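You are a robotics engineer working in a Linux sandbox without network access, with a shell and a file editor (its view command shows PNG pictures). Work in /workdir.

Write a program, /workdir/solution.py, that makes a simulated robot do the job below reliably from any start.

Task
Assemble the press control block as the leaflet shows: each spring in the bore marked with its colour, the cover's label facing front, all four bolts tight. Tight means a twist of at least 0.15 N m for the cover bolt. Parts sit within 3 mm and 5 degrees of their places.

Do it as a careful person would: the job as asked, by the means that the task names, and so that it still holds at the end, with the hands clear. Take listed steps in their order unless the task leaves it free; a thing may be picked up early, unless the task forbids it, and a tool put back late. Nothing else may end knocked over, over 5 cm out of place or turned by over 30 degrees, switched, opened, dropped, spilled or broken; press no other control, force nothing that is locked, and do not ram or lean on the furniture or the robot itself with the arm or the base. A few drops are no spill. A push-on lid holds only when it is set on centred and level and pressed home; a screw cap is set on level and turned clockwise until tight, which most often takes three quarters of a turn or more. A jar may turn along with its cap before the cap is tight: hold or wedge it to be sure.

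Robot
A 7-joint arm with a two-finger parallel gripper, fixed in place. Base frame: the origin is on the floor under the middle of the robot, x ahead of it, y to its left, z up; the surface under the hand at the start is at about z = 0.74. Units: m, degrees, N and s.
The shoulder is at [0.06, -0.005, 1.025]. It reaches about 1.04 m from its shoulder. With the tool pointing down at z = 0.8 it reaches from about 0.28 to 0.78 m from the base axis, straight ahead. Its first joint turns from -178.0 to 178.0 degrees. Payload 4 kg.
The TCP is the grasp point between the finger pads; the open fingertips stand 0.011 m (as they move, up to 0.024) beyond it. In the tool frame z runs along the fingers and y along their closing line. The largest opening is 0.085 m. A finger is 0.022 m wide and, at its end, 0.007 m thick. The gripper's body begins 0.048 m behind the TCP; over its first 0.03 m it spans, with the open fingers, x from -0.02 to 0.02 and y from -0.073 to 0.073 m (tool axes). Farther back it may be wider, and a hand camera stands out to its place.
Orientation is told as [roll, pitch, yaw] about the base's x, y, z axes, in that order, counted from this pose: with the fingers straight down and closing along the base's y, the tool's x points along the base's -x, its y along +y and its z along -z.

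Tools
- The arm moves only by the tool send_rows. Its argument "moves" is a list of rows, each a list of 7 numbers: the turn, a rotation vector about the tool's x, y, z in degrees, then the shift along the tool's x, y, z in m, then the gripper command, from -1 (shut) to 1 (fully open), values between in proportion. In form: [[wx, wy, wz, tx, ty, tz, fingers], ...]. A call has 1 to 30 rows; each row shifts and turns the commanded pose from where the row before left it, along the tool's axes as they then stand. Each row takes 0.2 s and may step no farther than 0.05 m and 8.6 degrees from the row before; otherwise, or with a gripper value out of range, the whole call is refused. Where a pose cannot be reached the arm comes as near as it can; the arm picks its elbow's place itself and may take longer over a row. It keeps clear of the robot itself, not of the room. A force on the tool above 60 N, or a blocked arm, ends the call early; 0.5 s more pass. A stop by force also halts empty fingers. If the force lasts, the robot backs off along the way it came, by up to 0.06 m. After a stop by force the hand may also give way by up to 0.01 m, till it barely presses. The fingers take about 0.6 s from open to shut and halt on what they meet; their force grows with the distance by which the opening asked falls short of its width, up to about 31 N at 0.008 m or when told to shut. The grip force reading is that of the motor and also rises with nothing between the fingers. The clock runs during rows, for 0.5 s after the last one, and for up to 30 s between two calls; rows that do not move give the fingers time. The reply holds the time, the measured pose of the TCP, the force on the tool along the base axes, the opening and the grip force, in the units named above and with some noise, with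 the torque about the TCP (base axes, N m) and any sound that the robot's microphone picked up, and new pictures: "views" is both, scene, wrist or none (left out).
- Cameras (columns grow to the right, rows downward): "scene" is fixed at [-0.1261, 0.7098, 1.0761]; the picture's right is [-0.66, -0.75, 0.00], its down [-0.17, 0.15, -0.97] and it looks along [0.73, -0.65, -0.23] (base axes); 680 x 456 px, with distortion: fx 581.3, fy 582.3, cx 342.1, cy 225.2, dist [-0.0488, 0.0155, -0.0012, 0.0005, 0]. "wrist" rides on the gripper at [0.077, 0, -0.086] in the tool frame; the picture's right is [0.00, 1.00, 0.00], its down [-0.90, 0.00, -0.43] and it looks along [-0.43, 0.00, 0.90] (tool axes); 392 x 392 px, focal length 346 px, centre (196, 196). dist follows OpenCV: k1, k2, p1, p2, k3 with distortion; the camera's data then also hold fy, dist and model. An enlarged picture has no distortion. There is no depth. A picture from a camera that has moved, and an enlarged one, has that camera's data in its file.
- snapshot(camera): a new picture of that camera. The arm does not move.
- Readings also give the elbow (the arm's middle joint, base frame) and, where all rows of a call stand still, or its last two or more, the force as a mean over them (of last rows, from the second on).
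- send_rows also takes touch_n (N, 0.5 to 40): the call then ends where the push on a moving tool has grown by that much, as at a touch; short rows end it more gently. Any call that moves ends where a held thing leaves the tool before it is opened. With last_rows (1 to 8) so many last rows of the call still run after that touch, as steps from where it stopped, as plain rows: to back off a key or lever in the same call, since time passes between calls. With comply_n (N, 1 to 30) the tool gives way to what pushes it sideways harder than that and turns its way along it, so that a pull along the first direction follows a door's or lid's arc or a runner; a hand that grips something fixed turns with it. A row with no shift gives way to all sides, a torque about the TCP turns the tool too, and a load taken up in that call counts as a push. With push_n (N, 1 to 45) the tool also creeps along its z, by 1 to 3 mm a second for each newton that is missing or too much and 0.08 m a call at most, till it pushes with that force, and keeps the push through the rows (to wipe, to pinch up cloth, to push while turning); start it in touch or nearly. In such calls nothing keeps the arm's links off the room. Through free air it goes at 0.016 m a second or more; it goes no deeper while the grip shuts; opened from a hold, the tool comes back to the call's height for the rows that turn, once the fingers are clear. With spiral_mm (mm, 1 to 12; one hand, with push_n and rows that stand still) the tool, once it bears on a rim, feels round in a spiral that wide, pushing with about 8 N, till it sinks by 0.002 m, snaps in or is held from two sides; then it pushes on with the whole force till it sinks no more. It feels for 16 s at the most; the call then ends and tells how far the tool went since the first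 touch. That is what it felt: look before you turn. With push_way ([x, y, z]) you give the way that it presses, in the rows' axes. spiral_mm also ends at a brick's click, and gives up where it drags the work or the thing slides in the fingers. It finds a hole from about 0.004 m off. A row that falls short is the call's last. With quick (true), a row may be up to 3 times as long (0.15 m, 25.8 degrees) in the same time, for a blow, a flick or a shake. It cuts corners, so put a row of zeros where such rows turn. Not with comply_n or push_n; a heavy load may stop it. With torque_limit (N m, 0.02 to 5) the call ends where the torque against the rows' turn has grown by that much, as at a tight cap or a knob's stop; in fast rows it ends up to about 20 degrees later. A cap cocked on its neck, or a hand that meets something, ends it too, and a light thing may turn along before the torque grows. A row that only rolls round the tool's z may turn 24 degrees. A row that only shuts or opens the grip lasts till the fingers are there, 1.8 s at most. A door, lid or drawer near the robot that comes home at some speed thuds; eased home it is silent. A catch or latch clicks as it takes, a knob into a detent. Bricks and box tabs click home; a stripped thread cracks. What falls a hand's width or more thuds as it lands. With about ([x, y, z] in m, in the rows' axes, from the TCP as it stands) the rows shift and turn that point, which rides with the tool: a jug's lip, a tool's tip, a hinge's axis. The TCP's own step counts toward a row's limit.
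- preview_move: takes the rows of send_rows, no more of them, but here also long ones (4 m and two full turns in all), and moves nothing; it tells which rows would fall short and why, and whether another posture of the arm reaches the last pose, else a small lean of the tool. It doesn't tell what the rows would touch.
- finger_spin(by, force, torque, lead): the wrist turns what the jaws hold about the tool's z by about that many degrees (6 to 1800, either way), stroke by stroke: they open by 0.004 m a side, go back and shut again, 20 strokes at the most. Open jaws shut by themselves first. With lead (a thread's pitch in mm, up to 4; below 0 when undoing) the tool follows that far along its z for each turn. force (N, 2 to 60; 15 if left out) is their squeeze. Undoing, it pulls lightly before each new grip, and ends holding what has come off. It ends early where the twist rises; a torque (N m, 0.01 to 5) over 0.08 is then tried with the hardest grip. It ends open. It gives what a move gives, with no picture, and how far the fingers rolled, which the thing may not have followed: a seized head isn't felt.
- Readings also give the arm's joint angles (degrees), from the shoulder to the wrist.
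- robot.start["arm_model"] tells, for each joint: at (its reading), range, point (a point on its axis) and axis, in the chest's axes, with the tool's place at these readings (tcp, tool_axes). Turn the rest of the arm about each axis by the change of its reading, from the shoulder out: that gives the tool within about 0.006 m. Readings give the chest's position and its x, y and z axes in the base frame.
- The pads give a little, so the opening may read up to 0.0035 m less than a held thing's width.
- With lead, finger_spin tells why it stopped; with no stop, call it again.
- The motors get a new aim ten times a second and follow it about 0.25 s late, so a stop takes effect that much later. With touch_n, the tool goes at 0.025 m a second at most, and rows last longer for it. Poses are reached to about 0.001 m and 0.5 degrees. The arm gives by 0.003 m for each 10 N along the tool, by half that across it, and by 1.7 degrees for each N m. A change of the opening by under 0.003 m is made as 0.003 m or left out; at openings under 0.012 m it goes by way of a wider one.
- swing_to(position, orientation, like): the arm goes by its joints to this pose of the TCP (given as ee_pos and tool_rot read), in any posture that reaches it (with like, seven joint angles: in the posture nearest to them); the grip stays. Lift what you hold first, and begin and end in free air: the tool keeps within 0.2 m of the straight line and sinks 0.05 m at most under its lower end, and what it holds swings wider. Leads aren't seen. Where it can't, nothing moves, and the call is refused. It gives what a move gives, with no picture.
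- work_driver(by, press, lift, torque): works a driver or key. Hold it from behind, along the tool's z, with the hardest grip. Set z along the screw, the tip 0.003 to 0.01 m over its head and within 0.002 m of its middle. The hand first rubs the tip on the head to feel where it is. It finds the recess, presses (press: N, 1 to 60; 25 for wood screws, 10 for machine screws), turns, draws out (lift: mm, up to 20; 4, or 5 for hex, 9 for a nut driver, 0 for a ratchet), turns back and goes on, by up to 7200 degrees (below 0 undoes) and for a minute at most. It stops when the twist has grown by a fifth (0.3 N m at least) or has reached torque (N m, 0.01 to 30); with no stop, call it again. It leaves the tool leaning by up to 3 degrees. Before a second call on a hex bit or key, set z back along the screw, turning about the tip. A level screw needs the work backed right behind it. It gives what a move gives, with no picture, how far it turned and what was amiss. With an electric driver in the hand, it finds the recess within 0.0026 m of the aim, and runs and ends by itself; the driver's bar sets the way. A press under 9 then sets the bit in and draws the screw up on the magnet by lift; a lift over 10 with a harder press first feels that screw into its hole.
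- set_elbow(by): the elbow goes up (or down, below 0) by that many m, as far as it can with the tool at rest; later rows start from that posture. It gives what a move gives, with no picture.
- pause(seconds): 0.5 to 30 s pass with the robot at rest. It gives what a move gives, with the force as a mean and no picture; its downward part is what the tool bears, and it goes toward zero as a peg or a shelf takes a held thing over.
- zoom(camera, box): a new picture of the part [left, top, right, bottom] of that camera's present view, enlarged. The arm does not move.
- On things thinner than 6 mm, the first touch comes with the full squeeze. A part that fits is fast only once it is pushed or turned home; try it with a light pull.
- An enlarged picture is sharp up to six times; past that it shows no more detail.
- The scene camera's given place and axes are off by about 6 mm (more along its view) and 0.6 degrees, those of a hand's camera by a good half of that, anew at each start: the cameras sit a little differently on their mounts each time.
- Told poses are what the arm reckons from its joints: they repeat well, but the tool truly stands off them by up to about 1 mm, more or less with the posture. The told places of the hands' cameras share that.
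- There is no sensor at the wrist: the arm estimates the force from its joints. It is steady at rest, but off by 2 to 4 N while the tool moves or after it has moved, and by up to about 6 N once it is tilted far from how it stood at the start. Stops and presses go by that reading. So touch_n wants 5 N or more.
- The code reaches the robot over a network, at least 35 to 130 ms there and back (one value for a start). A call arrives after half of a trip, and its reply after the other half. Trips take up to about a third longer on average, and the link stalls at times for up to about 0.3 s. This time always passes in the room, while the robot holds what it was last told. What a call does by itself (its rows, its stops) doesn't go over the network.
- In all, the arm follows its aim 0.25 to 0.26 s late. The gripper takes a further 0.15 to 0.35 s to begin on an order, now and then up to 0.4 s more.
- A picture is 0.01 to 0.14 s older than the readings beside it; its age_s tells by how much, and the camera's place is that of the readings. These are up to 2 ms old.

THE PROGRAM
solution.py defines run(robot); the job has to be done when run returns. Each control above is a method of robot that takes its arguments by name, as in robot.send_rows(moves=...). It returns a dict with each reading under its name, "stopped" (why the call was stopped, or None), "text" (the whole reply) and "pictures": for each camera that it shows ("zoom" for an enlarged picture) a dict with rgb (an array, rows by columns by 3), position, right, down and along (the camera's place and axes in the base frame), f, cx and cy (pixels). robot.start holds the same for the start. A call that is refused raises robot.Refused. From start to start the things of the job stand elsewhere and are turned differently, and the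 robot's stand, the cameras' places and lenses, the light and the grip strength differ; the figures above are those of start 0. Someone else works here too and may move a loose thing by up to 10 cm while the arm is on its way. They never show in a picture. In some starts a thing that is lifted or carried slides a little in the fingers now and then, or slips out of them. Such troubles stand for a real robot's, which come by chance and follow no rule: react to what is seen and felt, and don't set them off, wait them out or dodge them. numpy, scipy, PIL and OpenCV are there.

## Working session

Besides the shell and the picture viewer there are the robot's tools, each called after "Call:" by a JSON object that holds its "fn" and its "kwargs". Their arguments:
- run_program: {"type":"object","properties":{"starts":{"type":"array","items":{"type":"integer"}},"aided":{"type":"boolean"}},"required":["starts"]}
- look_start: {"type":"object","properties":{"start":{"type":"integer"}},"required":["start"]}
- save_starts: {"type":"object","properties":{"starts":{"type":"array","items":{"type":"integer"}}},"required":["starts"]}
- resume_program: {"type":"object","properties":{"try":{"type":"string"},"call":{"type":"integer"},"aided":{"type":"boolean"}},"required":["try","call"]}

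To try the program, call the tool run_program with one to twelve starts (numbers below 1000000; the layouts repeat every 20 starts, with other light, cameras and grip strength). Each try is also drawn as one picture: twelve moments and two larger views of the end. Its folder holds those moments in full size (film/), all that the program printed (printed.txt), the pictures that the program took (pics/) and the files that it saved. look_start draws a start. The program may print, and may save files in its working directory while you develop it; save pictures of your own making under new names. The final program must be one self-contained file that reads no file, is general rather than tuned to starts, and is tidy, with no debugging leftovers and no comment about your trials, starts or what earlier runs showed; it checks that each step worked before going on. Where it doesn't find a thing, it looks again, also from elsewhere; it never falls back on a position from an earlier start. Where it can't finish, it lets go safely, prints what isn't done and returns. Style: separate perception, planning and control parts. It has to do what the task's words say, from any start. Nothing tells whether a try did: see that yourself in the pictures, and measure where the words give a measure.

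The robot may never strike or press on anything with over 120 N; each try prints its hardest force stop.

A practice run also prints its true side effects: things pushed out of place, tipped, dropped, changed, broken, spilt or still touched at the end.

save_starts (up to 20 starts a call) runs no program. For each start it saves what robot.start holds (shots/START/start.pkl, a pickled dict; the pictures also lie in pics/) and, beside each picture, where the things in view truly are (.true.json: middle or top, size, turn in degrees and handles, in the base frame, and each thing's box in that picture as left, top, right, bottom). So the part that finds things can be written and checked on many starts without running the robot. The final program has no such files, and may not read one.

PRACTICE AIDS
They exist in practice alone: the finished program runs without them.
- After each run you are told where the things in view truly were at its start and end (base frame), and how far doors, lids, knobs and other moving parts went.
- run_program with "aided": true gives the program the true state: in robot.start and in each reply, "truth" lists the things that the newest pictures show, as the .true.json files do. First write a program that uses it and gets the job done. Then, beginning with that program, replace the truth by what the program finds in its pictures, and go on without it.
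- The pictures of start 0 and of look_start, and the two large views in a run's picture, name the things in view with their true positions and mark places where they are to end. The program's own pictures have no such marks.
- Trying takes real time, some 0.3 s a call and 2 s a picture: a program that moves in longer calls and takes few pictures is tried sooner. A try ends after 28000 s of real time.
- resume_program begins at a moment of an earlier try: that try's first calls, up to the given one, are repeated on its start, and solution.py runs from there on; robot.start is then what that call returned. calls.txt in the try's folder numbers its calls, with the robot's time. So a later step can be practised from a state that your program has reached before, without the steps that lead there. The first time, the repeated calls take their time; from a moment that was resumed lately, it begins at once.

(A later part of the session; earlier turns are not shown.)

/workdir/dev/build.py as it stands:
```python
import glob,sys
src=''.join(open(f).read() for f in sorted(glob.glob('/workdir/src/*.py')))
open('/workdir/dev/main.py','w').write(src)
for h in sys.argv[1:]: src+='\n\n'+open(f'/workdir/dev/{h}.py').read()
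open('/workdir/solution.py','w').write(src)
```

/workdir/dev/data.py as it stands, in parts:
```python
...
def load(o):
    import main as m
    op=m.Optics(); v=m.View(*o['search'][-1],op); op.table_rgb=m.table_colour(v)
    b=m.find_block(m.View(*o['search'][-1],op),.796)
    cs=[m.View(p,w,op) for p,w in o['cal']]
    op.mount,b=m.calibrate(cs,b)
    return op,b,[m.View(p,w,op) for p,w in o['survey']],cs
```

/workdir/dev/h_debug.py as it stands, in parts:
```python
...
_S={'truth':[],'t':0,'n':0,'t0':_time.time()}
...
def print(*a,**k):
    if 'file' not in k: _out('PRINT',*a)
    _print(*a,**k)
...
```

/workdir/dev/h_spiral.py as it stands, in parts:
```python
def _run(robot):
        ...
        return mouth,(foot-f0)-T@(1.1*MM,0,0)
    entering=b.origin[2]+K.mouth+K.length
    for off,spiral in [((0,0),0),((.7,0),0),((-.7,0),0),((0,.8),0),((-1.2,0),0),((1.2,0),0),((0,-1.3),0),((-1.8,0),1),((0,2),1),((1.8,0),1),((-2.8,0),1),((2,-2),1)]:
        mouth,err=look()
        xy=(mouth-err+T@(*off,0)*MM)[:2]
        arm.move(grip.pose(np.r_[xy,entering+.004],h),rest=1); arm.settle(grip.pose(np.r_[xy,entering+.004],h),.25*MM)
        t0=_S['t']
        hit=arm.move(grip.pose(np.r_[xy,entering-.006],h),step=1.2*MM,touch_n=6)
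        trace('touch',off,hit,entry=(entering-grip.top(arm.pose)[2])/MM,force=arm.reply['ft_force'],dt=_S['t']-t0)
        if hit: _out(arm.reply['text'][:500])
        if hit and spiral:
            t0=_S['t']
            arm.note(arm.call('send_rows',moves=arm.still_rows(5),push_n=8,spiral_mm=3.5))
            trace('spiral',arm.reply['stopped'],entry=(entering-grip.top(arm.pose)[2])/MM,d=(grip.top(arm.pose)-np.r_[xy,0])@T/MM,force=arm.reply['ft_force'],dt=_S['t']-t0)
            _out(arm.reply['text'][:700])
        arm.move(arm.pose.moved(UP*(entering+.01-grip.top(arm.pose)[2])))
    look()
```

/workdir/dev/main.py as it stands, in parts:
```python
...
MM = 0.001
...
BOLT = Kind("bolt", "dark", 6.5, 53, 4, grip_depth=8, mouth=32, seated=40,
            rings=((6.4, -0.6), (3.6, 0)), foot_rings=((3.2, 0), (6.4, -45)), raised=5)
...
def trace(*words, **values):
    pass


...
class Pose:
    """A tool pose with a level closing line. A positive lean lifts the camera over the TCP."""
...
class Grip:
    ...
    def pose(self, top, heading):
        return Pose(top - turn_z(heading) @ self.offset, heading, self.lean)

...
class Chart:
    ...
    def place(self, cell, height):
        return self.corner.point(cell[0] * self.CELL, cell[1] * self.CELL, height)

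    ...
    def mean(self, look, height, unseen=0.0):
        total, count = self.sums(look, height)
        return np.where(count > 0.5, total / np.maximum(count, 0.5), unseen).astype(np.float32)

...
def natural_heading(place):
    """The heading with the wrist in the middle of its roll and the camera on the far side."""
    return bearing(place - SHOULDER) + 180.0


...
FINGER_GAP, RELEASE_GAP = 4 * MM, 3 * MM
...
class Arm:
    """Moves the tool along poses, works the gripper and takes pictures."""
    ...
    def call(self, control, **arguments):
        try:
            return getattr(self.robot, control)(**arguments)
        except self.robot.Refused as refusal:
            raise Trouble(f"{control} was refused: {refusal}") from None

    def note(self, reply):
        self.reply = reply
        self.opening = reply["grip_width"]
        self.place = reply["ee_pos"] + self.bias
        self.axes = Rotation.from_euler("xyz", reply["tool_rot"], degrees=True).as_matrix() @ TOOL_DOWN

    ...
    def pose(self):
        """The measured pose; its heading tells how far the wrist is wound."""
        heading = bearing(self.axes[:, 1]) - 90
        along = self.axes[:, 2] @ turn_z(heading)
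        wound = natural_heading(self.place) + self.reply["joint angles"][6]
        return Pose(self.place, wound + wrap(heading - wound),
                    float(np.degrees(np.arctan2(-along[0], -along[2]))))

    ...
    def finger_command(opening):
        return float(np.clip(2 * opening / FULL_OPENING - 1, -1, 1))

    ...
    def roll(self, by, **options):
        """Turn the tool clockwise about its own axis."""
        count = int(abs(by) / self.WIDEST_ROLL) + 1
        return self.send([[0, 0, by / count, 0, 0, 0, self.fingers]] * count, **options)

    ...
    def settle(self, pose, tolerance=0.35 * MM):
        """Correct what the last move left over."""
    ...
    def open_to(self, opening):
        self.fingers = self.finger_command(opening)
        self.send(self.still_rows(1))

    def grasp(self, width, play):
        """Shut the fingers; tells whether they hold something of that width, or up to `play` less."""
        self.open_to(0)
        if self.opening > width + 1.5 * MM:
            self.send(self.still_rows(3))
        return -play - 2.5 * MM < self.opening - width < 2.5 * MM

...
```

```bash
cd /workdir; sed -n '/STEP tightening bolt 2/,$p' runs/027_start20/trace.txt | grep -v "STOP finger\|elbow\|SEAT" | cut -c1-150 | head -90
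```

```text
1308 p144 STEP tightening bolt 2
1314 p145 seated bolt share=0.72 shift=[0.01, 0.21, 5.77] 
1331 p145 stroke False turned=300.1 t0=0.0 t1=0.01 f=[2.5, -2.5, 1.2] d=[-0.9, 0.27, -1.25] w=12.8 q=-108.0 
1348 p145 stroke False turned=300.0 t0=0.03 t1=0.1 f=[1.8, 0.5, 0.4] d=[0.1, 0.87, -0.95] w=12.8 q=-106.1 
1364 p145 stroke False turned=300.4 t0=-0.03 t1=0.1 f=[0.0, 2.2, -0.8] d=[-0.5, 0.47, -0.65] w=12.8 q=-106.5 
1381 p145 stroke False turned=299.8 t0=-0.02 t1=0.11 f=[0.8, -2.2, 0.0] d=[-0.4, 0.47, -1.05] w=12.8 q=-105.1 
1396 p145 stroke False turned=300.3 t0=0.2 t1=-0.05 f=[-0.8, 1.4, 0.9] d=[-0.3, 0.67, 1.65] w=13.1 q=-106.9 
1414 p145 stroke False turned=300.1 t0=0.01 t1=0.06 f=[-0.9, -1.2, 3.3] d=[-0.9, 0.07, 0.95] w=13.1 q=-106.1 
1482 p145 spin None by=600.0 at=[561.93, 68.4, 855.77] q7=-55.0 
1548 p145 spin None by=600.0 at=[562.13, 68.8, 856.17] q7=-52.8 
1628 p145 spin None by=600.0 at=[562.13, 68.0, 855.47] q7=48.7 
1628 p145 PRINT tightening bolt 2: it does not come tight
1634 p146 cover share=0.74 moved=[5.5, -0.01, -0.7] yaw=0.02 
1634 p146 block moved=[0.18, -0.22, 0.0] yaw=-0.11 
1661 p158 stock 0 [] 
1673 p159 seated bolt share=0.85 shift=[-0.05, 0.37, 0.7] 
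1690 p159 stroke False turned=299.8 t0=0.24 t1=-0.03 f=[-0.3, -0.9, 2.0] d=[-0.64, 0.11, 1.15] w=13.1 q=-107.7 
1700 p159 STOP send_rows stopped in row 5: the torque grew by the amount asked; the commanded pose is now the measured one [0.5621, 0.0692, 0.8547] 0.
1700 p159 stroke True turned=95.3 t0=0.01 t1=0.23 f=[0.8, 0.1, 1.4] d=[-0.24, 0.81, 0.95] w=11.5 q=51.1 
1736 p159 spin the twist at the wrist rose to the torque asked for by=600.0 at=[562.36, 68.41, 855.27] q7=-91.3 
1743 p159 stroke False turned=24.0 t0=-0.01 t1=0.26 f=[0.2, -1.8, 3.0] d=[0.26, -0.39, 0.55] w=12.8 q=-44.6 
1746 p160 seated bolt share=0.79 shift=[-0.16, -0.16, 0.38] 
1746 p160 STEP tightening bolt 3
1750 p161 seated bolt share=0.76 shift=[0.08, 0.19, 5.54] 
1762 p161 stroke False turned=300.3 t0=0.01 t1=0.14 f=[0.2, -1.0, 0.3] d=[-0.45, 0.37, -1.32] w=12.8 q=-111.7 
1777 p161 stroke False turned=300.0 t0=0.09 t1=0.23 f=[-1.3, -0.3, 0.7] d=[-0.15, 0.57, -1.22] w=12.8 q=-112.7 
1788 p161 stroke False turned=299.9 t0=0.14 t1=0.01 f=[-1.0, -0.5, -0.9] d=[-0.15, 0.57, -1.12] w=12.8 q=-110.2 
1803 p161 stroke False turned=300.3 t0=0.06 t1=0.05 f=[1.5, -3.2, 1.0] d=[-0.05, 0.57, -0.52] w=12.8 q=-110.6 
1817 p161 STOP send_rows stopped in row 13: the torque grew by the amount asked; the commanded pose is now the measured one [0.5618, 0.232, 0.8549] 0.
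1817 p161 stroke True turned=268.9 t0=0.0 t1=0.23 f=[1.4, 0.3, 2.1] d=[-0.35, -0.13, 1.18] w=11.5 q=-88.9 
1877 p161 spin None by=600.0 at=[562.06, 232.98, 855.6] q7=-57.5 
1937 p161 spin None by=600.0 at=[562.36, 232.18, 855.9] q7=-55.5 
1984 p161 spin the twist at the wrist rose to the torque asked for by=600.0 at=[561.66, 232.48, 855.9] q7=-163.2 
1990 p161 stroke False turned=24.2 t0=0.12 t1=0.07 f=[0.5, -0.7, 2.9] d=[0.05, -0.03, 0.68] w=13.1 q=-53.0 
1994 p162 seated bolt share=0.79 shift=[0.12, -0.17, 0.53] 
1994 p162 STEP tightening bolt 4
2000 p163 seated bolt share=0.78 shift=[-0.13, 0.38, 5.62] 
2014 p163 stroke False turned=300.6 t0=0.21 t1=0.13 f=[-3.0, -0.9, -1.1] d=[0.05, 0.86, -0.66] w=12.8 q=-112.1 
2030 p163 stroke False turned=300.3 t0=0.19 t1=0.11 f=[0.7, -3.9, -0.2] d=[-0.35, 0.26, -0.86] w=12.8 q=-109.1 
2043 p163 stroke False turned=300.0 t0=0.05 t1=0.01 f=[0.3, -1.0, -0.1] d=[-0.15, 0.36, -1.16] w=12.8 q=-108.9 
2059 p163 stroke False turned=299.8 t0=0.01 t1=0.08 f=[1.5, -0.4, 0.9] d=[-0.15, 0.36, -1.46] w=12.8 q=-112.1 
2076 p163 stroke False turned=299.9 t0=0.08 t1=0.09 f=[-2.8, -0.7, -4.4] d=[0.15, 0.76, -1.46] w=13.1 q=-109.7 
2093 p163 stroke False turned=300.1 t0=0.08 t1=0.06 f=[2.5, -0.9, 1.4] d=[0.15, 0.56, 0.64] w=13.1 q=-113.2 
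2161 p163 spin None by=600.0 at=[598.08, 68.14, 854.86] q7=52.4 
2216 p163 spin None by=600.0 at=[597.58, 69.54, 856.46] q7=-50.8 
2271 p163 spin None by=600.0 at=[597.88, 68.64, 856.06] q7=-51.5 
2271 p163 PRINT tightening bolt 4: it does not come tight
2278 p164 cover share=0.71 moved=[5.43, -0.02, -0.54] yaw=0.06 
2278 p164 block moved=[-0.14, 0.1, 0.0] yaw=-0.0 
2304 p176 stock 0 [] 
2312 p177 seated bolt share=0.79 shift=[-0.0, 0.17, 1.24] 
2327 p177 stroke False turned=299.9 t0=0.11 t1=0.05 f=[1.4, -0.9, 1.7] d=[-0.63, 0.45, 1.31] w=13.1 q=-111.7 
2346 p177 stroke False turned=299.7 t0=0.01 t1=0.02 f=[0.0, -2.4, 3.8] d=[0.07, 0.35, 0.71] w=13.1 q=-111.1 
2360 p177 stroke False turned=300.4 t0=0.07 t1=0.04 f=[0.3, -2.0, 3.2] d=[0.37, 1.25, 1.21] w=13.1 q=-111.8 
2377 p177 stroke False turned=300.0 t0=0.06 t1=0.01 f=[-1.0, 0.7, 2.9] d=[-0.03, 0.75, 1.21] w=13.1 q=-111.0 
2390 p177 stroke False turned=299.9 t0=0.12 t1=0.13 f=[-0.3, 0.0, 2.1] d=[0.27, 0.65, 1.01] w=13.1 q=-111.2 
2406 p177 stroke False turned=299.9 t0=0.12 t1=0.0 f=[-0.9, -1.2, 2.6] d=[-0.53, 0.25, 0.91] w=13.1 q=-110.9 
2460 p177 spin None by=600.0 at=[597.77, 68.72, 855.63] q7=-56.5 
2514 p177 spin None by=600.0 at=[597.77, 68.42, 856.13] q7=-53.5 
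2568 p177 spin None by=600.0 at=[598.07, 68.82, 856.13] q7=-53.6 
2568 p177 PRINT tightening bolt 4: it does not come tight
2576 p178 cover share=0.73 moved=[5.49, 0.42, -2.1] yaw=0.09 
2576 p178 block moved=[0.3, 0.6, 0.0] yaw=-0.02 
2601 p190 stock 0 [] 
2613 p191 seated bolt share=0.75 shift=[0.03, -0.38, 1.01] 
2625 p191 STOP send_rows stopped in row 3: the torque grew by the amount asked; the commanded pose is now the measured one [0.5984, 0.068, 0.8543] 0.0
2625 p191 stroke True turned=32.5 t0=-0.09 t1=0.08 f=[0.2, -0.5, 1.3] d=[-0.13, -0.2, 0.34] w=12.2 q=94.5 
2682 p191 spin None by=600.0 at=[597.68, 68.72, 855.96] q7=-43.6 
2751 p191 spin None by=600.0 at=[596.98, 68.42, 856.16] q7=-77.5 
2808 p191 spin None by=600.0 at=[598.28, 68.12, 855.66] q7=-50.3 
2808 p191 PRINT tightening bolt 4: it does not come tight
2816 p192 cover share=0.69 moved=[5.56, 0.5, -2.53] yaw=0.06 
2816 p192 block moved=[0.17, 0.04, 0.0] yaw=-0.03 
2844 p204 stock 0 [] 
2854 p205 seated bolt share=0.75 shift=[-0.35, -0.43, 0.88] 
2865 p205 STOP send_rows stopped in row 3: the torque grew by the amount asked; the commanded pose is now the measured one [0.5973, 0.0691, 0.8545] 0.
2865 p205 stroke True turned=33.5 t0=-0.01 t1=0.09 f=[1.8, 0.4, 0.9] d=[-1.03, 0.76, 0.79] w=12.2 q=91.9 
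2922 p205 spin None by=600.0 at=[598.13, 67.87, 855.81] q7=-42.6 
2978 p205 spin None by=600.0 at=[598.03, 68.37, 857.01] q7=-48.0 
3033 p205 spin None by=600.0 at=[597.73, 68.67, 855.91] q7=-50.5 
3033 p205 PRINT tightening bolt 4: it does not come tight
3041 p206 cover share=0.7 moved=[5.28, -0.07, -0.43] yaw=0.07 
3041 p206 block moved=[-0.23, -0.47, 0.0] yaw=-0.04 
3069 p218 stock 0 [] 
3080 p219 seated bolt share=0.75 shift=[-0.04, 0.13, 0.76] 
3096 p219 stroke False turned=299.6 t0=0.04 t1=0.13 f=[-1.4, -1.2, 2.2] d=[-0.21, 0.01, 1.32] w=13.1 q=-109.1 
3110 p219 stroke False turned=300.1 t0=0.16 t1=0.04 f=[1.3, -2.1, 2.2] d=[-0.11, 0.31, 1.32] w=13.1 q=-112.9 
3126 p219 STOP send_rows stopped in row 13: the torque grew by the amount asked; the commanded pose is now the measured one [0.5978, 0.0682, 0.8544] 0
3126 p219 stroke True turned=271.1 t0=-0.07 t1=0.08 f=[1.3, -2.3, 2.3] d=[-0.61, -0.39, 0.62] w=12.2 q=-92.1 
3183 p219 spin None by=600.0 at=[597.77, 68.4, 855.64] q7=-54.7 
```

```bash
cd /workdir; awk '$2>619 && $2<626' runs/027_start29/calls.txt; awk '$1>619 && $1<626' runs/027_start29/joints.txt | cut -c1-120
cat > dev/h_twist.py <<'E'
def _run(robot):
    arm=Arm(robot); W=2*(BOLT.radius+FINGER_GAP); arm.open_to(W)
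    home=Pose(np.r_[arm.place[:2]*0+(0.6478,0.0821),0.8541],natural_heading(arm.place),0)
    def yaw():
        arm.call('zoom',camera='wrist',box=[150,200,250,300])
        T=[t for t in _S['truth'] if 'bolt' in t['name']]
        return min(T,key=lambda t:np.linalg.norm(t['centre']-arm.place))['yaw']
    def tz(n=1):
        out=[]
        for _ in range(n):
            arm.note(arm.call('pause',seconds=.5)); out.append(arm.reply['wrist_torque'][2])
        return out
    def back(by):
        arm.roll(arm.pose.heading-home.heading-by); arm.settle(replace(home,heading=home.heading+by),.5*MM)
    back(100); y=yaw()
    arm.grasp(.013,MM); trace('force',arm.reply['gripper_force'],y); arm.roll(140); arm.open_to(W); trace('yaw',yaw())
    back(140)
    for k in range(22):
        arm.grasp(.013,MM); w0=arm.opening; a=arm.reply['wrist_torque'][2]
        arm.roll(13); b=arm.reply['wrist_torque'][2]; t1=tz(2); w1=arm.opening
        arm.open_to(W); c=arm.reply['wrist_torque'][2]; t0=tz(1)
        y=yaw()
        trace('step',k,h=arm.pose.heading,yaw=y,phase=(arm.pose.heading-y)%60,w=[w0/MM,w1/MM],before=a,held=[b]+t1,free=[c]+t0,d=np.mean(t1)-np.mean(t0))
    back(60)
    arm.grasp(.013,MM)
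    for k in range(20):
        arm.roll(6); trace('on',h=arm.pose.heading,phase=(arm.pose.heading-y)%60,w=arm.opening/MM,t=arm.reply['wrist_torque'][2],g=arm.reply['gripper_force'],z=arm.place[2]/MM)
    arm.open_to(W); trace('yaw',yaw(),t=arm.reply['wrist_torque'][2])
E
python3 dev/build.py h_debug h_twist; python3 -c "import solution"
```

```text
436 622.3 s send_rows
437 623.9 s send_rows
622.3 send_rows [0.6482, 0.0828, 0.8528] [37.1, 63.9, 71.7, 70.2, -59.0, 83.3, -115.3]
623.9 send_rows [0.6482, 0.0827, 0.8536] [37.0, 63.8, 71.6, 70.2, -58.9, 83.4, -115.5]
```

```bash
cd /workdir; sed -i 's/(0.6478,0.0821),0.8541/(0.6483,0.0826),0.8537/' dev/h_twist.py; python3 dev/build.py h_debug h_twist
```

```text
(no output)
```

Call:
{"fn": "resume_program", "kwargs": {"try": "027_start29", "call": 437, "aided": true}}

```text
start 29: the program ran to its end; ended at 801 s after 195 calls; force stops 0; side effects: none; picture: runs/028_start29/film.png
truly, at the start (base frame, m): valve cage middle [0.511, 0.368, 0.767], turned -15.0 degrees; hollow poppet middle [0.859, 0.316, 0.767], turned 68.0 degrees; green poppet spring middle [0.66, 0.148, 0.759], turned 67.0 degrees; valve cage middle [0.51, 0.0, 0.767], turned -27.0 degrees; hollow poppet middle [0.624, 0.182, 0.767], turned 76.0 degrees; red poppet spring middle [0.655, 0.277, 0.766], turned -90.0 degrees; valve cage middle [0.756, 0.13, 0.767], turned 7.0 degrees; hollow poppet middle [0.391, 0.138, 0.767], turned -83.0 degrees; blue poppet spring middle [0.655, 0.231, 0.766], turned -90.0 degrees; dowel pin middle [0.766, -0.46, 0.755], turned -121.0 degrees; brass orifice middle [0.764, 0.016, 0.752], turned -36.0 degrees; blue control cover middle [0.467, -0.134, 0.756], turned -123.0 degrees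; cover bolt middle [0.675, -0.31, 0.771], turned -90.0 degrees; cover bolt middle [0.675, -0.352, 0.771], turned -90.0 degrees; cover bolt middle [0.675, -0.394, 0.771], turned -90.0 degrees; cover bolt middle [0.675, -0.436, 0.771], turned -90.0 degrees
truly, at the end (base frame, m): blue control cover middle [0.63, 0.001, 0.812], turned -90.0 degrees; cover bolt middle [0.648, 0.082, 0.809], turned 61.0 degrees; cover bolt middle [0.612, 0.082, 0.814], turned 31.0 degrees; cover bolt middle [0.612, -0.082, 0.814], turned -115.0 degrees; cover bolt middle [0.648, -0.082, 0.814], turned -142.0 degrees; steel press block middle [0.63, 0.0, 0.768], turned -90.0 degrees; press control leaflet middle [0.949, -0.032, 0.873], turned -106.0 degrees
sim 801 real 1172 pics 25
```

```bash
cd /workdir; cut -c1-200 runs/028_start29/trace.txt
```

```text
633 p1 force 20.7 -40.0 
636 p2 yaw 178.0 
648 p3 step 0 h=315.2 yaw=165.0 phase=30.2 w=[11.2, 11.2] before=-0.12 held=[0.01, -0.01, 0.0] free=[-0.05, -0.04] d=0.04 
654 p4 step 1 h=302.2 yaw=152.0 phase=30.2 w=[11.5, 11.2] before=-0.03 held=[0.05, 0.04, 0.05] free=[0.04, 0.04] d=0.0 
661 p5 step 2 h=289.3 yaw=139.0 phase=30.3 w=[11.2, 11.2] before=0.04 held=[0.08, 0.06, 0.05] free=[0.03, 0.03] d=0.02 
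667 p6 step 3 h=276.0 yaw=126.0 phase=30.0 w=[11.2, 11.2] before=0.03 held=[-0.03, -0.02, -0.02] free=[-0.1, -0.1] d=0.08 
673 p7 step 4 h=263.1 yaw=113.0 phase=30.1 w=[11.2, 11.2] before=-0.03 held=[0.0, 0.0, 0.0] free=[-0.11, -0.11] d=0.11 
679 p8 step 5 h=250.0 yaw=100.0 phase=30.0 w=[11.2, 11.2] before=-0.11 held=[-0.12, -0.13, -0.12] free=[0.16, 0.16] d=-0.29 
685 p9 step 6 h=237.2 yaw=87.0 phase=30.2 w=[11.2, 11.2] before=0.13 held=[0.12, 0.13, 0.12] free=[-0.08, -0.09] d=0.22 
691 p10 step 7 h=224.1 yaw=74.0 phase=30.1 w=[11.2, 11.5] before=0.19 held=[0.03, -0.02, -0.01] free=[-0.16, -0.15] d=0.14 
698 p11 step 8 h=211.3 yaw=64.0 phase=27.3 w=[11.5, 11.5] before=0.01 held=[0.12, 0.06, 0.05] free=[-0.08, -0.08] d=0.14 
704 p12 step 9 h=198.1 yaw=62.0 phase=16.1 w=[11.5, 12.3] before=-0.09 held=[0.1, 0.04, 0.05] free=[-0.05, -0.05] d=0.1 
710 p13 step 10 h=185.3 yaw=62.0 phase=3.3 w=[12.3, 13.2] before=-0.04 held=[0.05, 0.03, 0.03] free=[0.03, 0.03] d=0.0 
716 p14 step 11 h=172.1 yaw=62.0 phase=50.1 w=[13.2, 12.9] before=0.04 held=[-0.03, -0.06, -0.08] free=[-0.02, -0.03] d=-0.04 
722 p15 step 12 h=159.0 yaw=62.0 phase=37.0 w=[12.9, 12.0] before=-0.03 held=[-0.09, -0.06, -0.05] free=[-0.09, -0.09] d=0.03 
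728 p16 step 13 h=146.3 yaw=62.0 phase=24.3 w=[12.0, 12.0] before=-0.12 held=[0.21, 0.17, 0.17] free=[-0.03, -0.03] d=0.2 
735 p17 step 14 h=133.2 yaw=62.0 phase=11.2 w=[12.0, 12.9] before=0.05 held=[0.08, 0.04, 0.04] free=[0.01, 0.02] d=0.02 
741 p18 step 15 h=120.1 yaw=62.0 phase=58.1 w=[12.9, 13.2] before=0.01 held=[0.2, 0.18, 0.18] free=[0.07, 0.07] d=0.11 
747 p19 step 16 h=107.2 yaw=62.0 phase=45.2 w=[13.2, 12.9] before=0.07 held=[0.03, 0.02, 0.04] free=[0.07, 0.07] d=-0.04 
754 p20 step 17 h=94.2 yaw=62.0 phase=32.2 w=[12.9, 11.5] before=0.05 held=[-0.04, -0.06, -0.06] free=[-0.02, -0.02] d=-0.04 
760 p21 step 18 h=81.2 yaw=62.0 phase=19.2 w=[11.5, 12.3] before=0.11 held=[0.11, 0.07, 0.07] free=[0.06, 0.07] d=0.0 
766 p22 step 19 h=68.2 yaw=62.0 phase=6.2 w=[12.3, 13.2] before=0.09 held=[0.13, 0.09, 0.1] free=[0.06, 0.05] d=0.04 
772 p23 step 20 h=55.2 yaw=62.0 phase=53.2 w=[13.2, 13.2] before=0.06 held=[-0.01, -0.02, -0.01] free=[-0.02, -0.01] d=-0.0 
778 p24 step 21 h=42.0 yaw=62.0 phase=40.0 w=[13.2, 12.3] before=-0.1 held=[-0.19, -0.18, -0.18] free=[-0.01, -0.01] d=-0.17 
786 p24 on h=241.9 phase=59.9 w=13.2 t=0.11 g=20.7 z=854.1 
786 p24 on h=235.8 phase=53.8 w=13.2 t=0.01 g=21.1 z=854.2 
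787 p24 on h=230.0 phase=48.0 w=12.9 t=-0.13 g=21.0 z=854.3 
788 p24 on h=223.7 phase=41.7 w=12.3 t=0.05 g=21.1 z=854.4 
789 p24 on h=217.6 phase=35.6 w=12.0 t=-0.08 g=20.6 z=854.5 
789 p24 on h=212.2 phase=30.2 w=11.2 t=0.09 g=21.1 z=854.7 
790 p24 on h=206.0 phase=24.0 w=12.0 t=0.23 g=20.5 z=854.8 
791 p24 on h=200.1 phase=18.1 w=12.3 t=0.19 g=21.1 z=854.7 
792 p24 on h=194.1 phase=12.1 w=12.9 t=0.02 g=20.3 z=854.6 
792 p24 on h=188.0 phase=6.0 w=13.2 t=0.17 g=20.8 z=854.4 
793 p24 on h=182.0 phase=60.0 w=13.2 t=0.05 g=20.7 z=854.3 
794 p24 on h=175.9 phase=53.9 w=13.2 t=0.03 g=21.0 z=854.3 
795 p24 on h=170.1 phase=48.1 w=12.9 t=0.14 g=20.5 z=854.3 
795 p24 on h=164.0 phase=42.0 w=12.3 t=-0.13 g=20.5 z=854.3 
796 p24 on h=157.7 phase=35.7 w=12.0 t=0.02 g=20.2 z=854.5 
797 p24 on h=152.0 phase=30.0 w=11.5 t=0.0 g=21.3 z=854.7 
798 p24 on h=146.1 phase=24.1 w=12.0 t=0.31 g=20.6 z=854.8 
798 p24 on h=140.1 phase=18.1 w=12.3 t=0.12 g=20.7 z=854.7 
799 p24 on h=134.0 phase=12.0 w=12.9 t=0.1 g=21.3 z=854.6 
800 p24 on h=128.1 phase=6.1 w=13.2 t=0.1 g=21.2 z=854.4 
801 p25 yaw 61.0 t=0.08 
```

```bash
cd /workdir; python3 - <<'E'
s=open('dev/h_twist.py').read()
s=s[:s.index("    back(100); y=yaw()")]+'''    back(100); y=yaw()
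    arm.grasp(.013,MM); arm.roll(200); arm.open_to(W); trace('yaw',yaw())
    def spin(t,by=120,force=15):
        back(0); t0=_S['t']
        arm.note(arm.call('finger_spin',by=by,lead=.1,force=force,torque=t)); arm.fingers=arm.finger_command(arm.opening)
        rolled=[l for l in arm.reply['text'].split('\\n') if 'roll' in l or 'stroke' in l]
        trace('spin',t,force,(arm.reply['stopped'] or '-')[-24:],rolled,yaw=yaw(),dt=_S['t']-t0)
    for cycle in range(3):
        for t in (.04,.07,.1,.13,.16,.19,.22): spin(t,force=(15,60,30)[cycle])
        for k in range(2):
            back(100); arm.grasp(.013,MM); arm.roll(188); arm.open_to(W); trace('fast',yaw=yaw())
        back(-100); arm.grasp(.013,MM); arm.roll(-70); arm.open_to(W); trace('undo',yaw=yaw())
'''
s=s.replace("_S['t']-t0)","_S['t']-t0)")
open('dev/h_twist.py','w').write(s)
h=open('dev/h_debug.py').read()
E
python3 dev/build.py h_debug h_twist; python3 -c "import solution"; cd dev; python3 - <<'E'
import pickle
e=pickle.load(open('/workdir/runs/027_start20/exam.pkl','rb'))[-1]
print([t for t in e['truth'] if 'bolt' in t['name']][:1])
E
```

```text
[{'name': 'cover bolt', 'centre': [0.625, -0.16, 0.771], 'size': [0.013, 0.013, 0.053], 'yaw': -90.0, 'tilt': 0, 'foot_top_z': [0.745, 0.798]}]
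```

Call:
{"fn": "resume_program", "kwargs": {"try": "027_start29", "call": 437, "aided": true}}

```text
start 29: the program ran to its end; ended at 1077 s after 188 calls; force stops 0; side effects: none; picture: runs/029_start29/film.png
truly, at the start (base frame, m): valve cage middle [0.511, 0.368, 0.767], turned -15.0 degrees; hollow poppet middle [0.859, 0.316, 0.767], turned 68.0 degrees; green poppet spring middle [0.66, 0.148, 0.759], turned 67.0 degrees; valve cage middle [0.51, 0.0, 0.767], turned -27.0 degrees; hollow poppet middle [0.624, 0.182, 0.767], turned 76.0 degrees; red poppet spring middle [0.655, 0.277, 0.766], turned -90.0 degrees; valve cage middle [0.756, 0.13, 0.767], turned 7.0 degrees; hollow poppet middle [0.391, 0.138, 0.767], turned -83.0 degrees; blue poppet spring middle [0.655, 0.231, 0.766], turned -90.0 degrees; dowel pin middle [0.766, -0.46, 0.755], turned -121.0 degrees; brass orifice middle [0.764, 0.016, 0.752], turned -36.0 degrees; blue control cover middle [0.467, -0.134, 0.756], turned -123.0 degrees; cover bolt middle [0.675, -0.31, 0.771], turned -90.0 degrees; cover bolt middle [0.675, -0.352, 0.771], turned -90.0 degrees; cover bolt middle [0.675, -0.394, 0.771], turned -90.0 degrees; cover bolt middle [0.675, -0.436, 0.771], turned -90.0 degrees
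truly, at the end (base frame, m): blue control cover middle [0.63, 0.001, 0.812], turned -90.0 degrees; cover bolt middle [0.648, 0.082, 0.809], turned 127.0 degrees; cover bolt middle [0.612, 0.082, 0.814], turned 31.0 degrees; cover bolt middle [0.612, -0.082, 0.814], turned -115.0 degrees; cover bolt middle [0.648, -0.082, 0.814], turned -142.0 degrees; steel press block middle [0.63, 0.0, 0.768], turned -90.0 degrees; press control leaflet middle [0.949, -0.032, 0.873], turned -106.0 degrees
sim 1077 real 894 pics 32
```

```bash
cd /workdir; grep -v STOP runs/029_start29/trace.txt | cut -c1-200
```

```text
637 p2 yaw 123.0 
657 p3 spin 0.04 15  to the torque asked for ['fingers rolled: 56.0', 'strokes: 2'] yaw=72.0 dt=14.8 
673 p4 spin 0.07 15  to the torque asked for ['fingers rolled: 22.0', 'strokes: 2'] yaw=70.0 dt=12.5 
690 p5 spin 0.1 15  to the torque asked for ['fingers rolled: 60.0', 'strokes: 2'] yaw=63.0 dt=15.0 
706 p6 spin 0.13 15  to the torque asked for ['fingers rolled: 59.0', 'strokes: 2'] yaw=62.0 dt=14.3 
725 p7 spin 0.16 15  to the torque asked for ['fingers rolled: 59.0', 'strokes: 2'] yaw=61.0 dt=14.5 
746 p8 spin 0.19 15 - ['fingers rolled: 120.0', 'strokes: 3'] yaw=61.0 dt=17.2 
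757 p9 spin 0.22 15 - ['fingers rolled: 120.0', 'strokes: 2'] yaw=60.0 dt=8.7 
769 p10 fast yaw=60.0 
780 p11 fast yaw=60.0 
786 p12 undo yaw=127.0 
804 p13 spin 0.04 60  to the torque asked for ['fingers rolled: 49.0', 'strokes: 2'] yaw=80.0 dt=14.7 
820 p14 spin 0.07 60  to the torque asked for ['fingers rolled: 21.0', 'strokes: 2'] yaw=74.0 dt=13.0 
837 p15 spin 0.1 60  to the torque asked for ['fingers rolled: 22.0', 'strokes: 2'] yaw=68.0 dt=13.2 
857 p16 spin 0.13 60  to the torque asked for ['fingers rolled: 60.0', 'strokes: 2'] yaw=63.0 dt=15.6 
875 p17 spin 0.16 60  to the torque asked for ['fingers rolled: 76.0', 'strokes: 2'] yaw=63.0 dt=16.0 
896 p18 spin 0.19 60 - ['fingers rolled: 120.0', 'strokes: 3'] yaw=62.0 dt=18.6 
910 p19 spin 0.22 60 - ['fingers rolled: 120.0', 'strokes: 2'] yaw=62.0 dt=8.9 
922 p20 fast yaw=61.0 
932 p21 fast yaw=61.0 
939 p22 undo yaw=127.0 
955 p23 spin 0.04 30  to the torque asked for ['fingers rolled: 49.0', 'strokes: 2'] yaw=81.0 dt=13.8 
970 p24 spin 0.07 30  to the torque asked for ['fingers rolled: 22.0', 'strokes: 2'] yaw=74.0 dt=12.1 
986 p25 spin 0.1 30  to the torque asked for ['fingers rolled: 22.0', 'strokes: 2'] yaw=68.0 dt=12.3 
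1004 p26 spin 0.13 30  to the torque asked for ['fingers rolled: 59.0', 'strokes: 2'] yaw=63.0 dt=14.6 
1021 p27 spin 0.16 30  to the torque asked for ['fingers rolled: 60.0', 'strokes: 2'] yaw=63.0 dt=14.8 
1034 p28 spin 0.19 30 - ['fingers rolled: 120.0', 'strokes: 2'] yaw=62.0 dt=8.8 
1047 p29 spin 0.22 30 - ['fingers rolled: 120.0', 'strokes: 2'] yaw=62.0 dt=8.7 
1060 p30 fast yaw=62.0 
1072 p31 fast yaw=61.0 
1077 p32 undo yaw=127.0 
```

```bash
cd /workdir
ls runs | head -20; ls runs/015*; tail -60 runs/015*/solution.py | cut -c1-220; cut -c1-260 runs/015*/printed.txt | head -70
```

```text
002_start1
003_start0
004_start0
005_start0
006_start0
007_start0
008_start0
009_start0
010_start0
011_start0
012_start0
013_start0
014_start0
015_start0
016_start0
016_start1
016_start19
017_start2
017_start3
017_start4
calls.txt
film
film.png
log.pkl
pics
printed.txt
solution.py
            rows.append([float(v) for v in (*Rot.from_matrix(Rc.T@Rn).as_rotvec(degrees=True),*(Rc.T@(pn-pc)),s.g)]);pc,Rc=pn,Rn
        for i in range(0,n,30): s.upd(s.r.send_rows(moves=rows[i:i+30],**k))
        s.psi,s.tau=psi,tau
        return s.last
    def box(s,P,half):
        R=s.R; c=s.p+R@CAM; pic=dict(position=c,right=R[:,1],down=R@[-.903,0,-.4293],along=R@[-.4293,0,.903],f=345.5,cx=196,cy=196)
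        u=proj(pic,P); h=min(196,max(33,345.5*half/((np.array(P)-c)@pic['along'])))
        u=np.clip(u,h,392-h); return [u[0]-h,u[1]-h,u[0]+h,u[1]+h]
    def zoom(s,tag,P,half): return s.snap(tag,box=s.box(P,half))
class Z(Y):
    """tracks the commanded pose"""
    def __init__(s,robot):
        super().__init__(robot); s.cp=s.p.copy(); s.cR=s.R.copy(); s.g=float(np.clip(s.last['grip_width']/0.0425-1,-1,1))
        if s.last['gripper_force']>10: s.g=-1.
    def to(s,p,psi=None,tau=None,step=0.048,still=0,**k):
        p=np.array(p,float)
        psi=s.psi if psi is None else az(p)+180+wrap(psi-az(p)-180); tau=s.tau if tau is None else tau
        n=max(1,int(np.ceil(max(np.hypot(psi-s.psi,tau-s.tau)/7.8,np.linalg.norm(p-s.cp)/step))))
        rows=[];pc,Rc=s.cp,s.cR
        for i in range(1,n+1):
            t=i/n;pn=s.cp+(p-s.cp)*t;Rn=toolR(s.psi+(psi-s.psi)*t,s.tau+(tau-s.tau)*t)
            rows.append([float(v) for v in (*Rot.from_matrix(Rc.T@Rn).as_rotvec(degrees=True),*(Rc.T@(pn-pc)),s.g)]);pc,Rc=pn,Rn
        rows+=[[0,0,0,0,0,0,s.g]]*still
        for i in range(0,len(rows),30): s.upd(s.r.send_rows(moves=rows[i:i+30],**k))
        s.psi,s.tau=psi,tau; s.cp,s.cR=pc,Rc
        if s.last['stopped']: s.cp,s.cR=s.p.copy(),s.R.copy()
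        return s.last
    def brief(s,tag=''):
        r=s.last; print(tag,'t',r['time'],'p',r['ee_pos'],'err',np.round((s.p-s.cp)*1000,1),np.round(Rot.from_matrix(s.R@s.cR.T).as_rotvec(degrees=True),1),'F',r['ft_force'],'w',r['grip_width'],r['gripper_force'],r['stop
    def extra(s):
        std=('time','ee_pos','tool_rot','ft_force','wrist_torque','grip_w','gripper_f','joint a','elbow','chest')
        return ' | '.join(l for l in s.last['text'].split('\n') if not l.startswith(std))
class W(Z):
    def to(s,p,psi=None,tau=None,**k):
        r=super().to(p,psi,tau,**k)
        if not r['stopped'] and (np.linalg.norm(s.p-s.cp)>0.004 or Rot.from_matrix(s.R@s.cR.T).magnitude()>0.03):
            s.brief('SHORT'); s.cp,s.cR=s.p.copy(),s.R.copy()
        return r
    def extra(s):
        return ' | '.join(l[:60] for l in super().extra().split(' | ') if not l.startswith(("joints allow","mean force","stopped in")))
def reach(p,psi,tau): return np.linalg.norm(np.array(p)-0.3095*toolR(psi,tau)[:,2]-[.06,0,1.025])
def sync(x):
    x.cp,x.cR=x.p.copy(),x.R.copy(); r=x.last['tool_rot']; rel=wrap(r[2]-az(x.p)-180); q7=x.last['joint angles'][6]
    if abs(rel-q7)>180: rel+=360*np.sign(q7)
    x.psi=az(x.p)+180+rel; x.tau=r[1]
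def run(robot):
    x=W(robot); x.g=0.
    def st(tag):
        x.snap(box=[100,130,300,330]); b=[t for t in x.log[-1]['truth'] if 'bolt' in t['name'] and t['centre'][1]>0][0]
        print(tag,'t',x.last['time'],x.last['tool_rot'],'tz',x.last['wrist_torque'][2],'w',x.last['grip_width'],x.p,'bolt',b['yaw'],b['centre'][2],x.extra()[:200])
    K=np.array([.535,-.26,.824])
    x.to(x.cp+[0,0,.07]); x.to(K+[0,0,.10],90,0); x.to(K+[0,0,.04],still=2); x.zoom('pre',K,.05); x.to(K,touch_n=8); x.grip(0); x.brief('shut')
    L=x.p[2]-.746
    x.to(K+[0,0,.12]); x.zoom('hand',x.p-[0,0,.04],.05)
    H=np.array([.598,.232,.836+L+.005])
    x.to([.598,.232,.94],180); x.to(H,still=2); x.brief('hover'); x.zoom('hover',[.598,.232,.84],.04)
    for t in (0.2,0.3,0.45,0.6,0.9,1.3):
        x.upd(robot.work_driver(by=200,press=10,lift=5,torque=t)); sync(x); st(t)
        x.to(x.cp+[0,0,.008]); x.to(H,180,0,still=2)
    x.save()
shut t 463.0 p [0.5338, -0.2598, 0.8234] err [-1.2  0.2 -0.6] [ 0.2 -0.   0. ] F [-0.5, 2.5, -0.5] w 0.0156 30.5  
hover t 468.5 p [0.5977, 0.2322, 0.9194] err [-0.3  0.2  1. ] [-0.1 -0.1 -0.3] F [-0.4, 1.6, 0.5] w 0.0156 30.8  
0.2 t 531.3 [1.0, -0.7, -6.4] tz -0.1 w 0.0156 [0.5975 0.2333 0.914 ] bolt 78.0 0.809 turned: 0.0 | stopped: the bit has found no recess
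0.3 t 600.4 [1.2, -0.7, -27.3] tz -0.03 w 0.0156 [0.5985 0.2314 0.9082] bolt 71.0 0.809 turned: 0.0 | stopped: the bit has found no recess
SHORT t 601.2 p [0.5982, 0.2316, 0.9087] err [-0.3  0.2 -7.5] [-0.1 -0.3  0.1] F [3.5, 1.2, -14.5] w 0.0156 30.4  
SHORT t 606.2 p [0.5999, 0.2262, 0.9158] err [ 1.9 -5.8 -2.6] [-0.5  0.5  2.1] F [2.8, -4.9, -19.5] w 0.0387 30.4  
0.45 t 617.3 [1.3, -0.2, -168.1] tz 0.99 w 0.0312 [0.6016 0.2271 0.9166] bolt -37.0 0.809 turned: 0.0 | stopped: the twist has grown
SHORT t 618.1 p [0.6012, 0.2266, 0.9167] err [-0.4 -0.5 -7.9] [-0.5  0.2 -0.6] F [0.5, 0.4, -17.1] w 0.0312 30.2  
SHORT t 619.5 p [0.6019, 0.228, 0.9176] err [ 3.9 -4.  -0.8] [-0.1 -0.5  1.2] F [5.7, -7.4, -19.1] w 0.0387 30.9  
0.6 t 630.5 [1.1, -0.5, -173.8] tz 1.05 w 0.0345 [0.6041 0.2289 0.9175] bolt -39.0 0.809 turned: 0.0 | stopped: the twist has grown
SHORT t 631.3 p [0.6037, 0.2284, 0.9175] err [-0.4 -0.5 -8. ] [-0.3  0.1 -0.2] F [-0.2, 0.8, -17.2] w 0.0345 30.5  
SHORT t 632.5 p [0.6023, 0.2289, 0.918] err [ 4.3 -3.1 -0.4] [ 0.  -0.4  1.8] F [7.8, -2.3, -19.4] w 0.0372 30.1  
0.9 t 643.7 [1.4, -0.3, -175.7] tz 1.2 w 0.0348 [0.6075 0.2318 0.9184] bolt -39.0 0.809 turned: 3.0 | stopped: the driver slides in the grip
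SHORT t 644.5 p [0.6066, 0.2312, 0.9187] err [-0.9 -0.6 -7.7] [-0.1  0.4 -0.2] F [1.4, 2.6, -10.7] w 0.0351 30.5  
SHORT t 645.6 p [0.6027, 0.2309, 0.919] err [ 4.7 -1.1  0.6] [ 0.6 -1.   0.2] F [11.6, 3.1, -12.3] w 0.0372 30.7  
1.3 t 649.9 [0.9, -1.2, 178.9] tz -0.07 w 0.0 [0.6117 0.2348 0.9179] bolt -39.0 0.809 heard: thud | stopped: the held thing left the tool; the commanded pose is | turned: 0.0
```

```bash
cd /workdir; cat > solution.py <<'E'
def run(robot):
    r=robot.send_rows(moves=[[0,0,0,0,0,0,-1]]*8)
    print(r['grip_width'],r['gripper_force'])
E
ls start0/pics; python3 - <<'E'
import json
for t in json.load(open('/workdir/shots/0/pics/000_scene.true.json')) if __import__('os').path.exists('/workdir/shots/0/pics/000_scene.true.json') else []:
    if 'key' in t['name']: print(t)
E
ls shots/0 shots/0/pics
```

```text
000_scene.json
000_scene.png
000_wrist.json
000_wrist.png
shots/0:
pics
start.pkl

shots/0/pics:
000_scene.json
000_scene.png
000_scene.true.json
000_wrist.json
000_wrist.png
000_wrist.true.jsonTraceback (most recent call last):
  File "<stdin>", line 3, in <module>
TypeError: string indices must be integers, not 'str'
```

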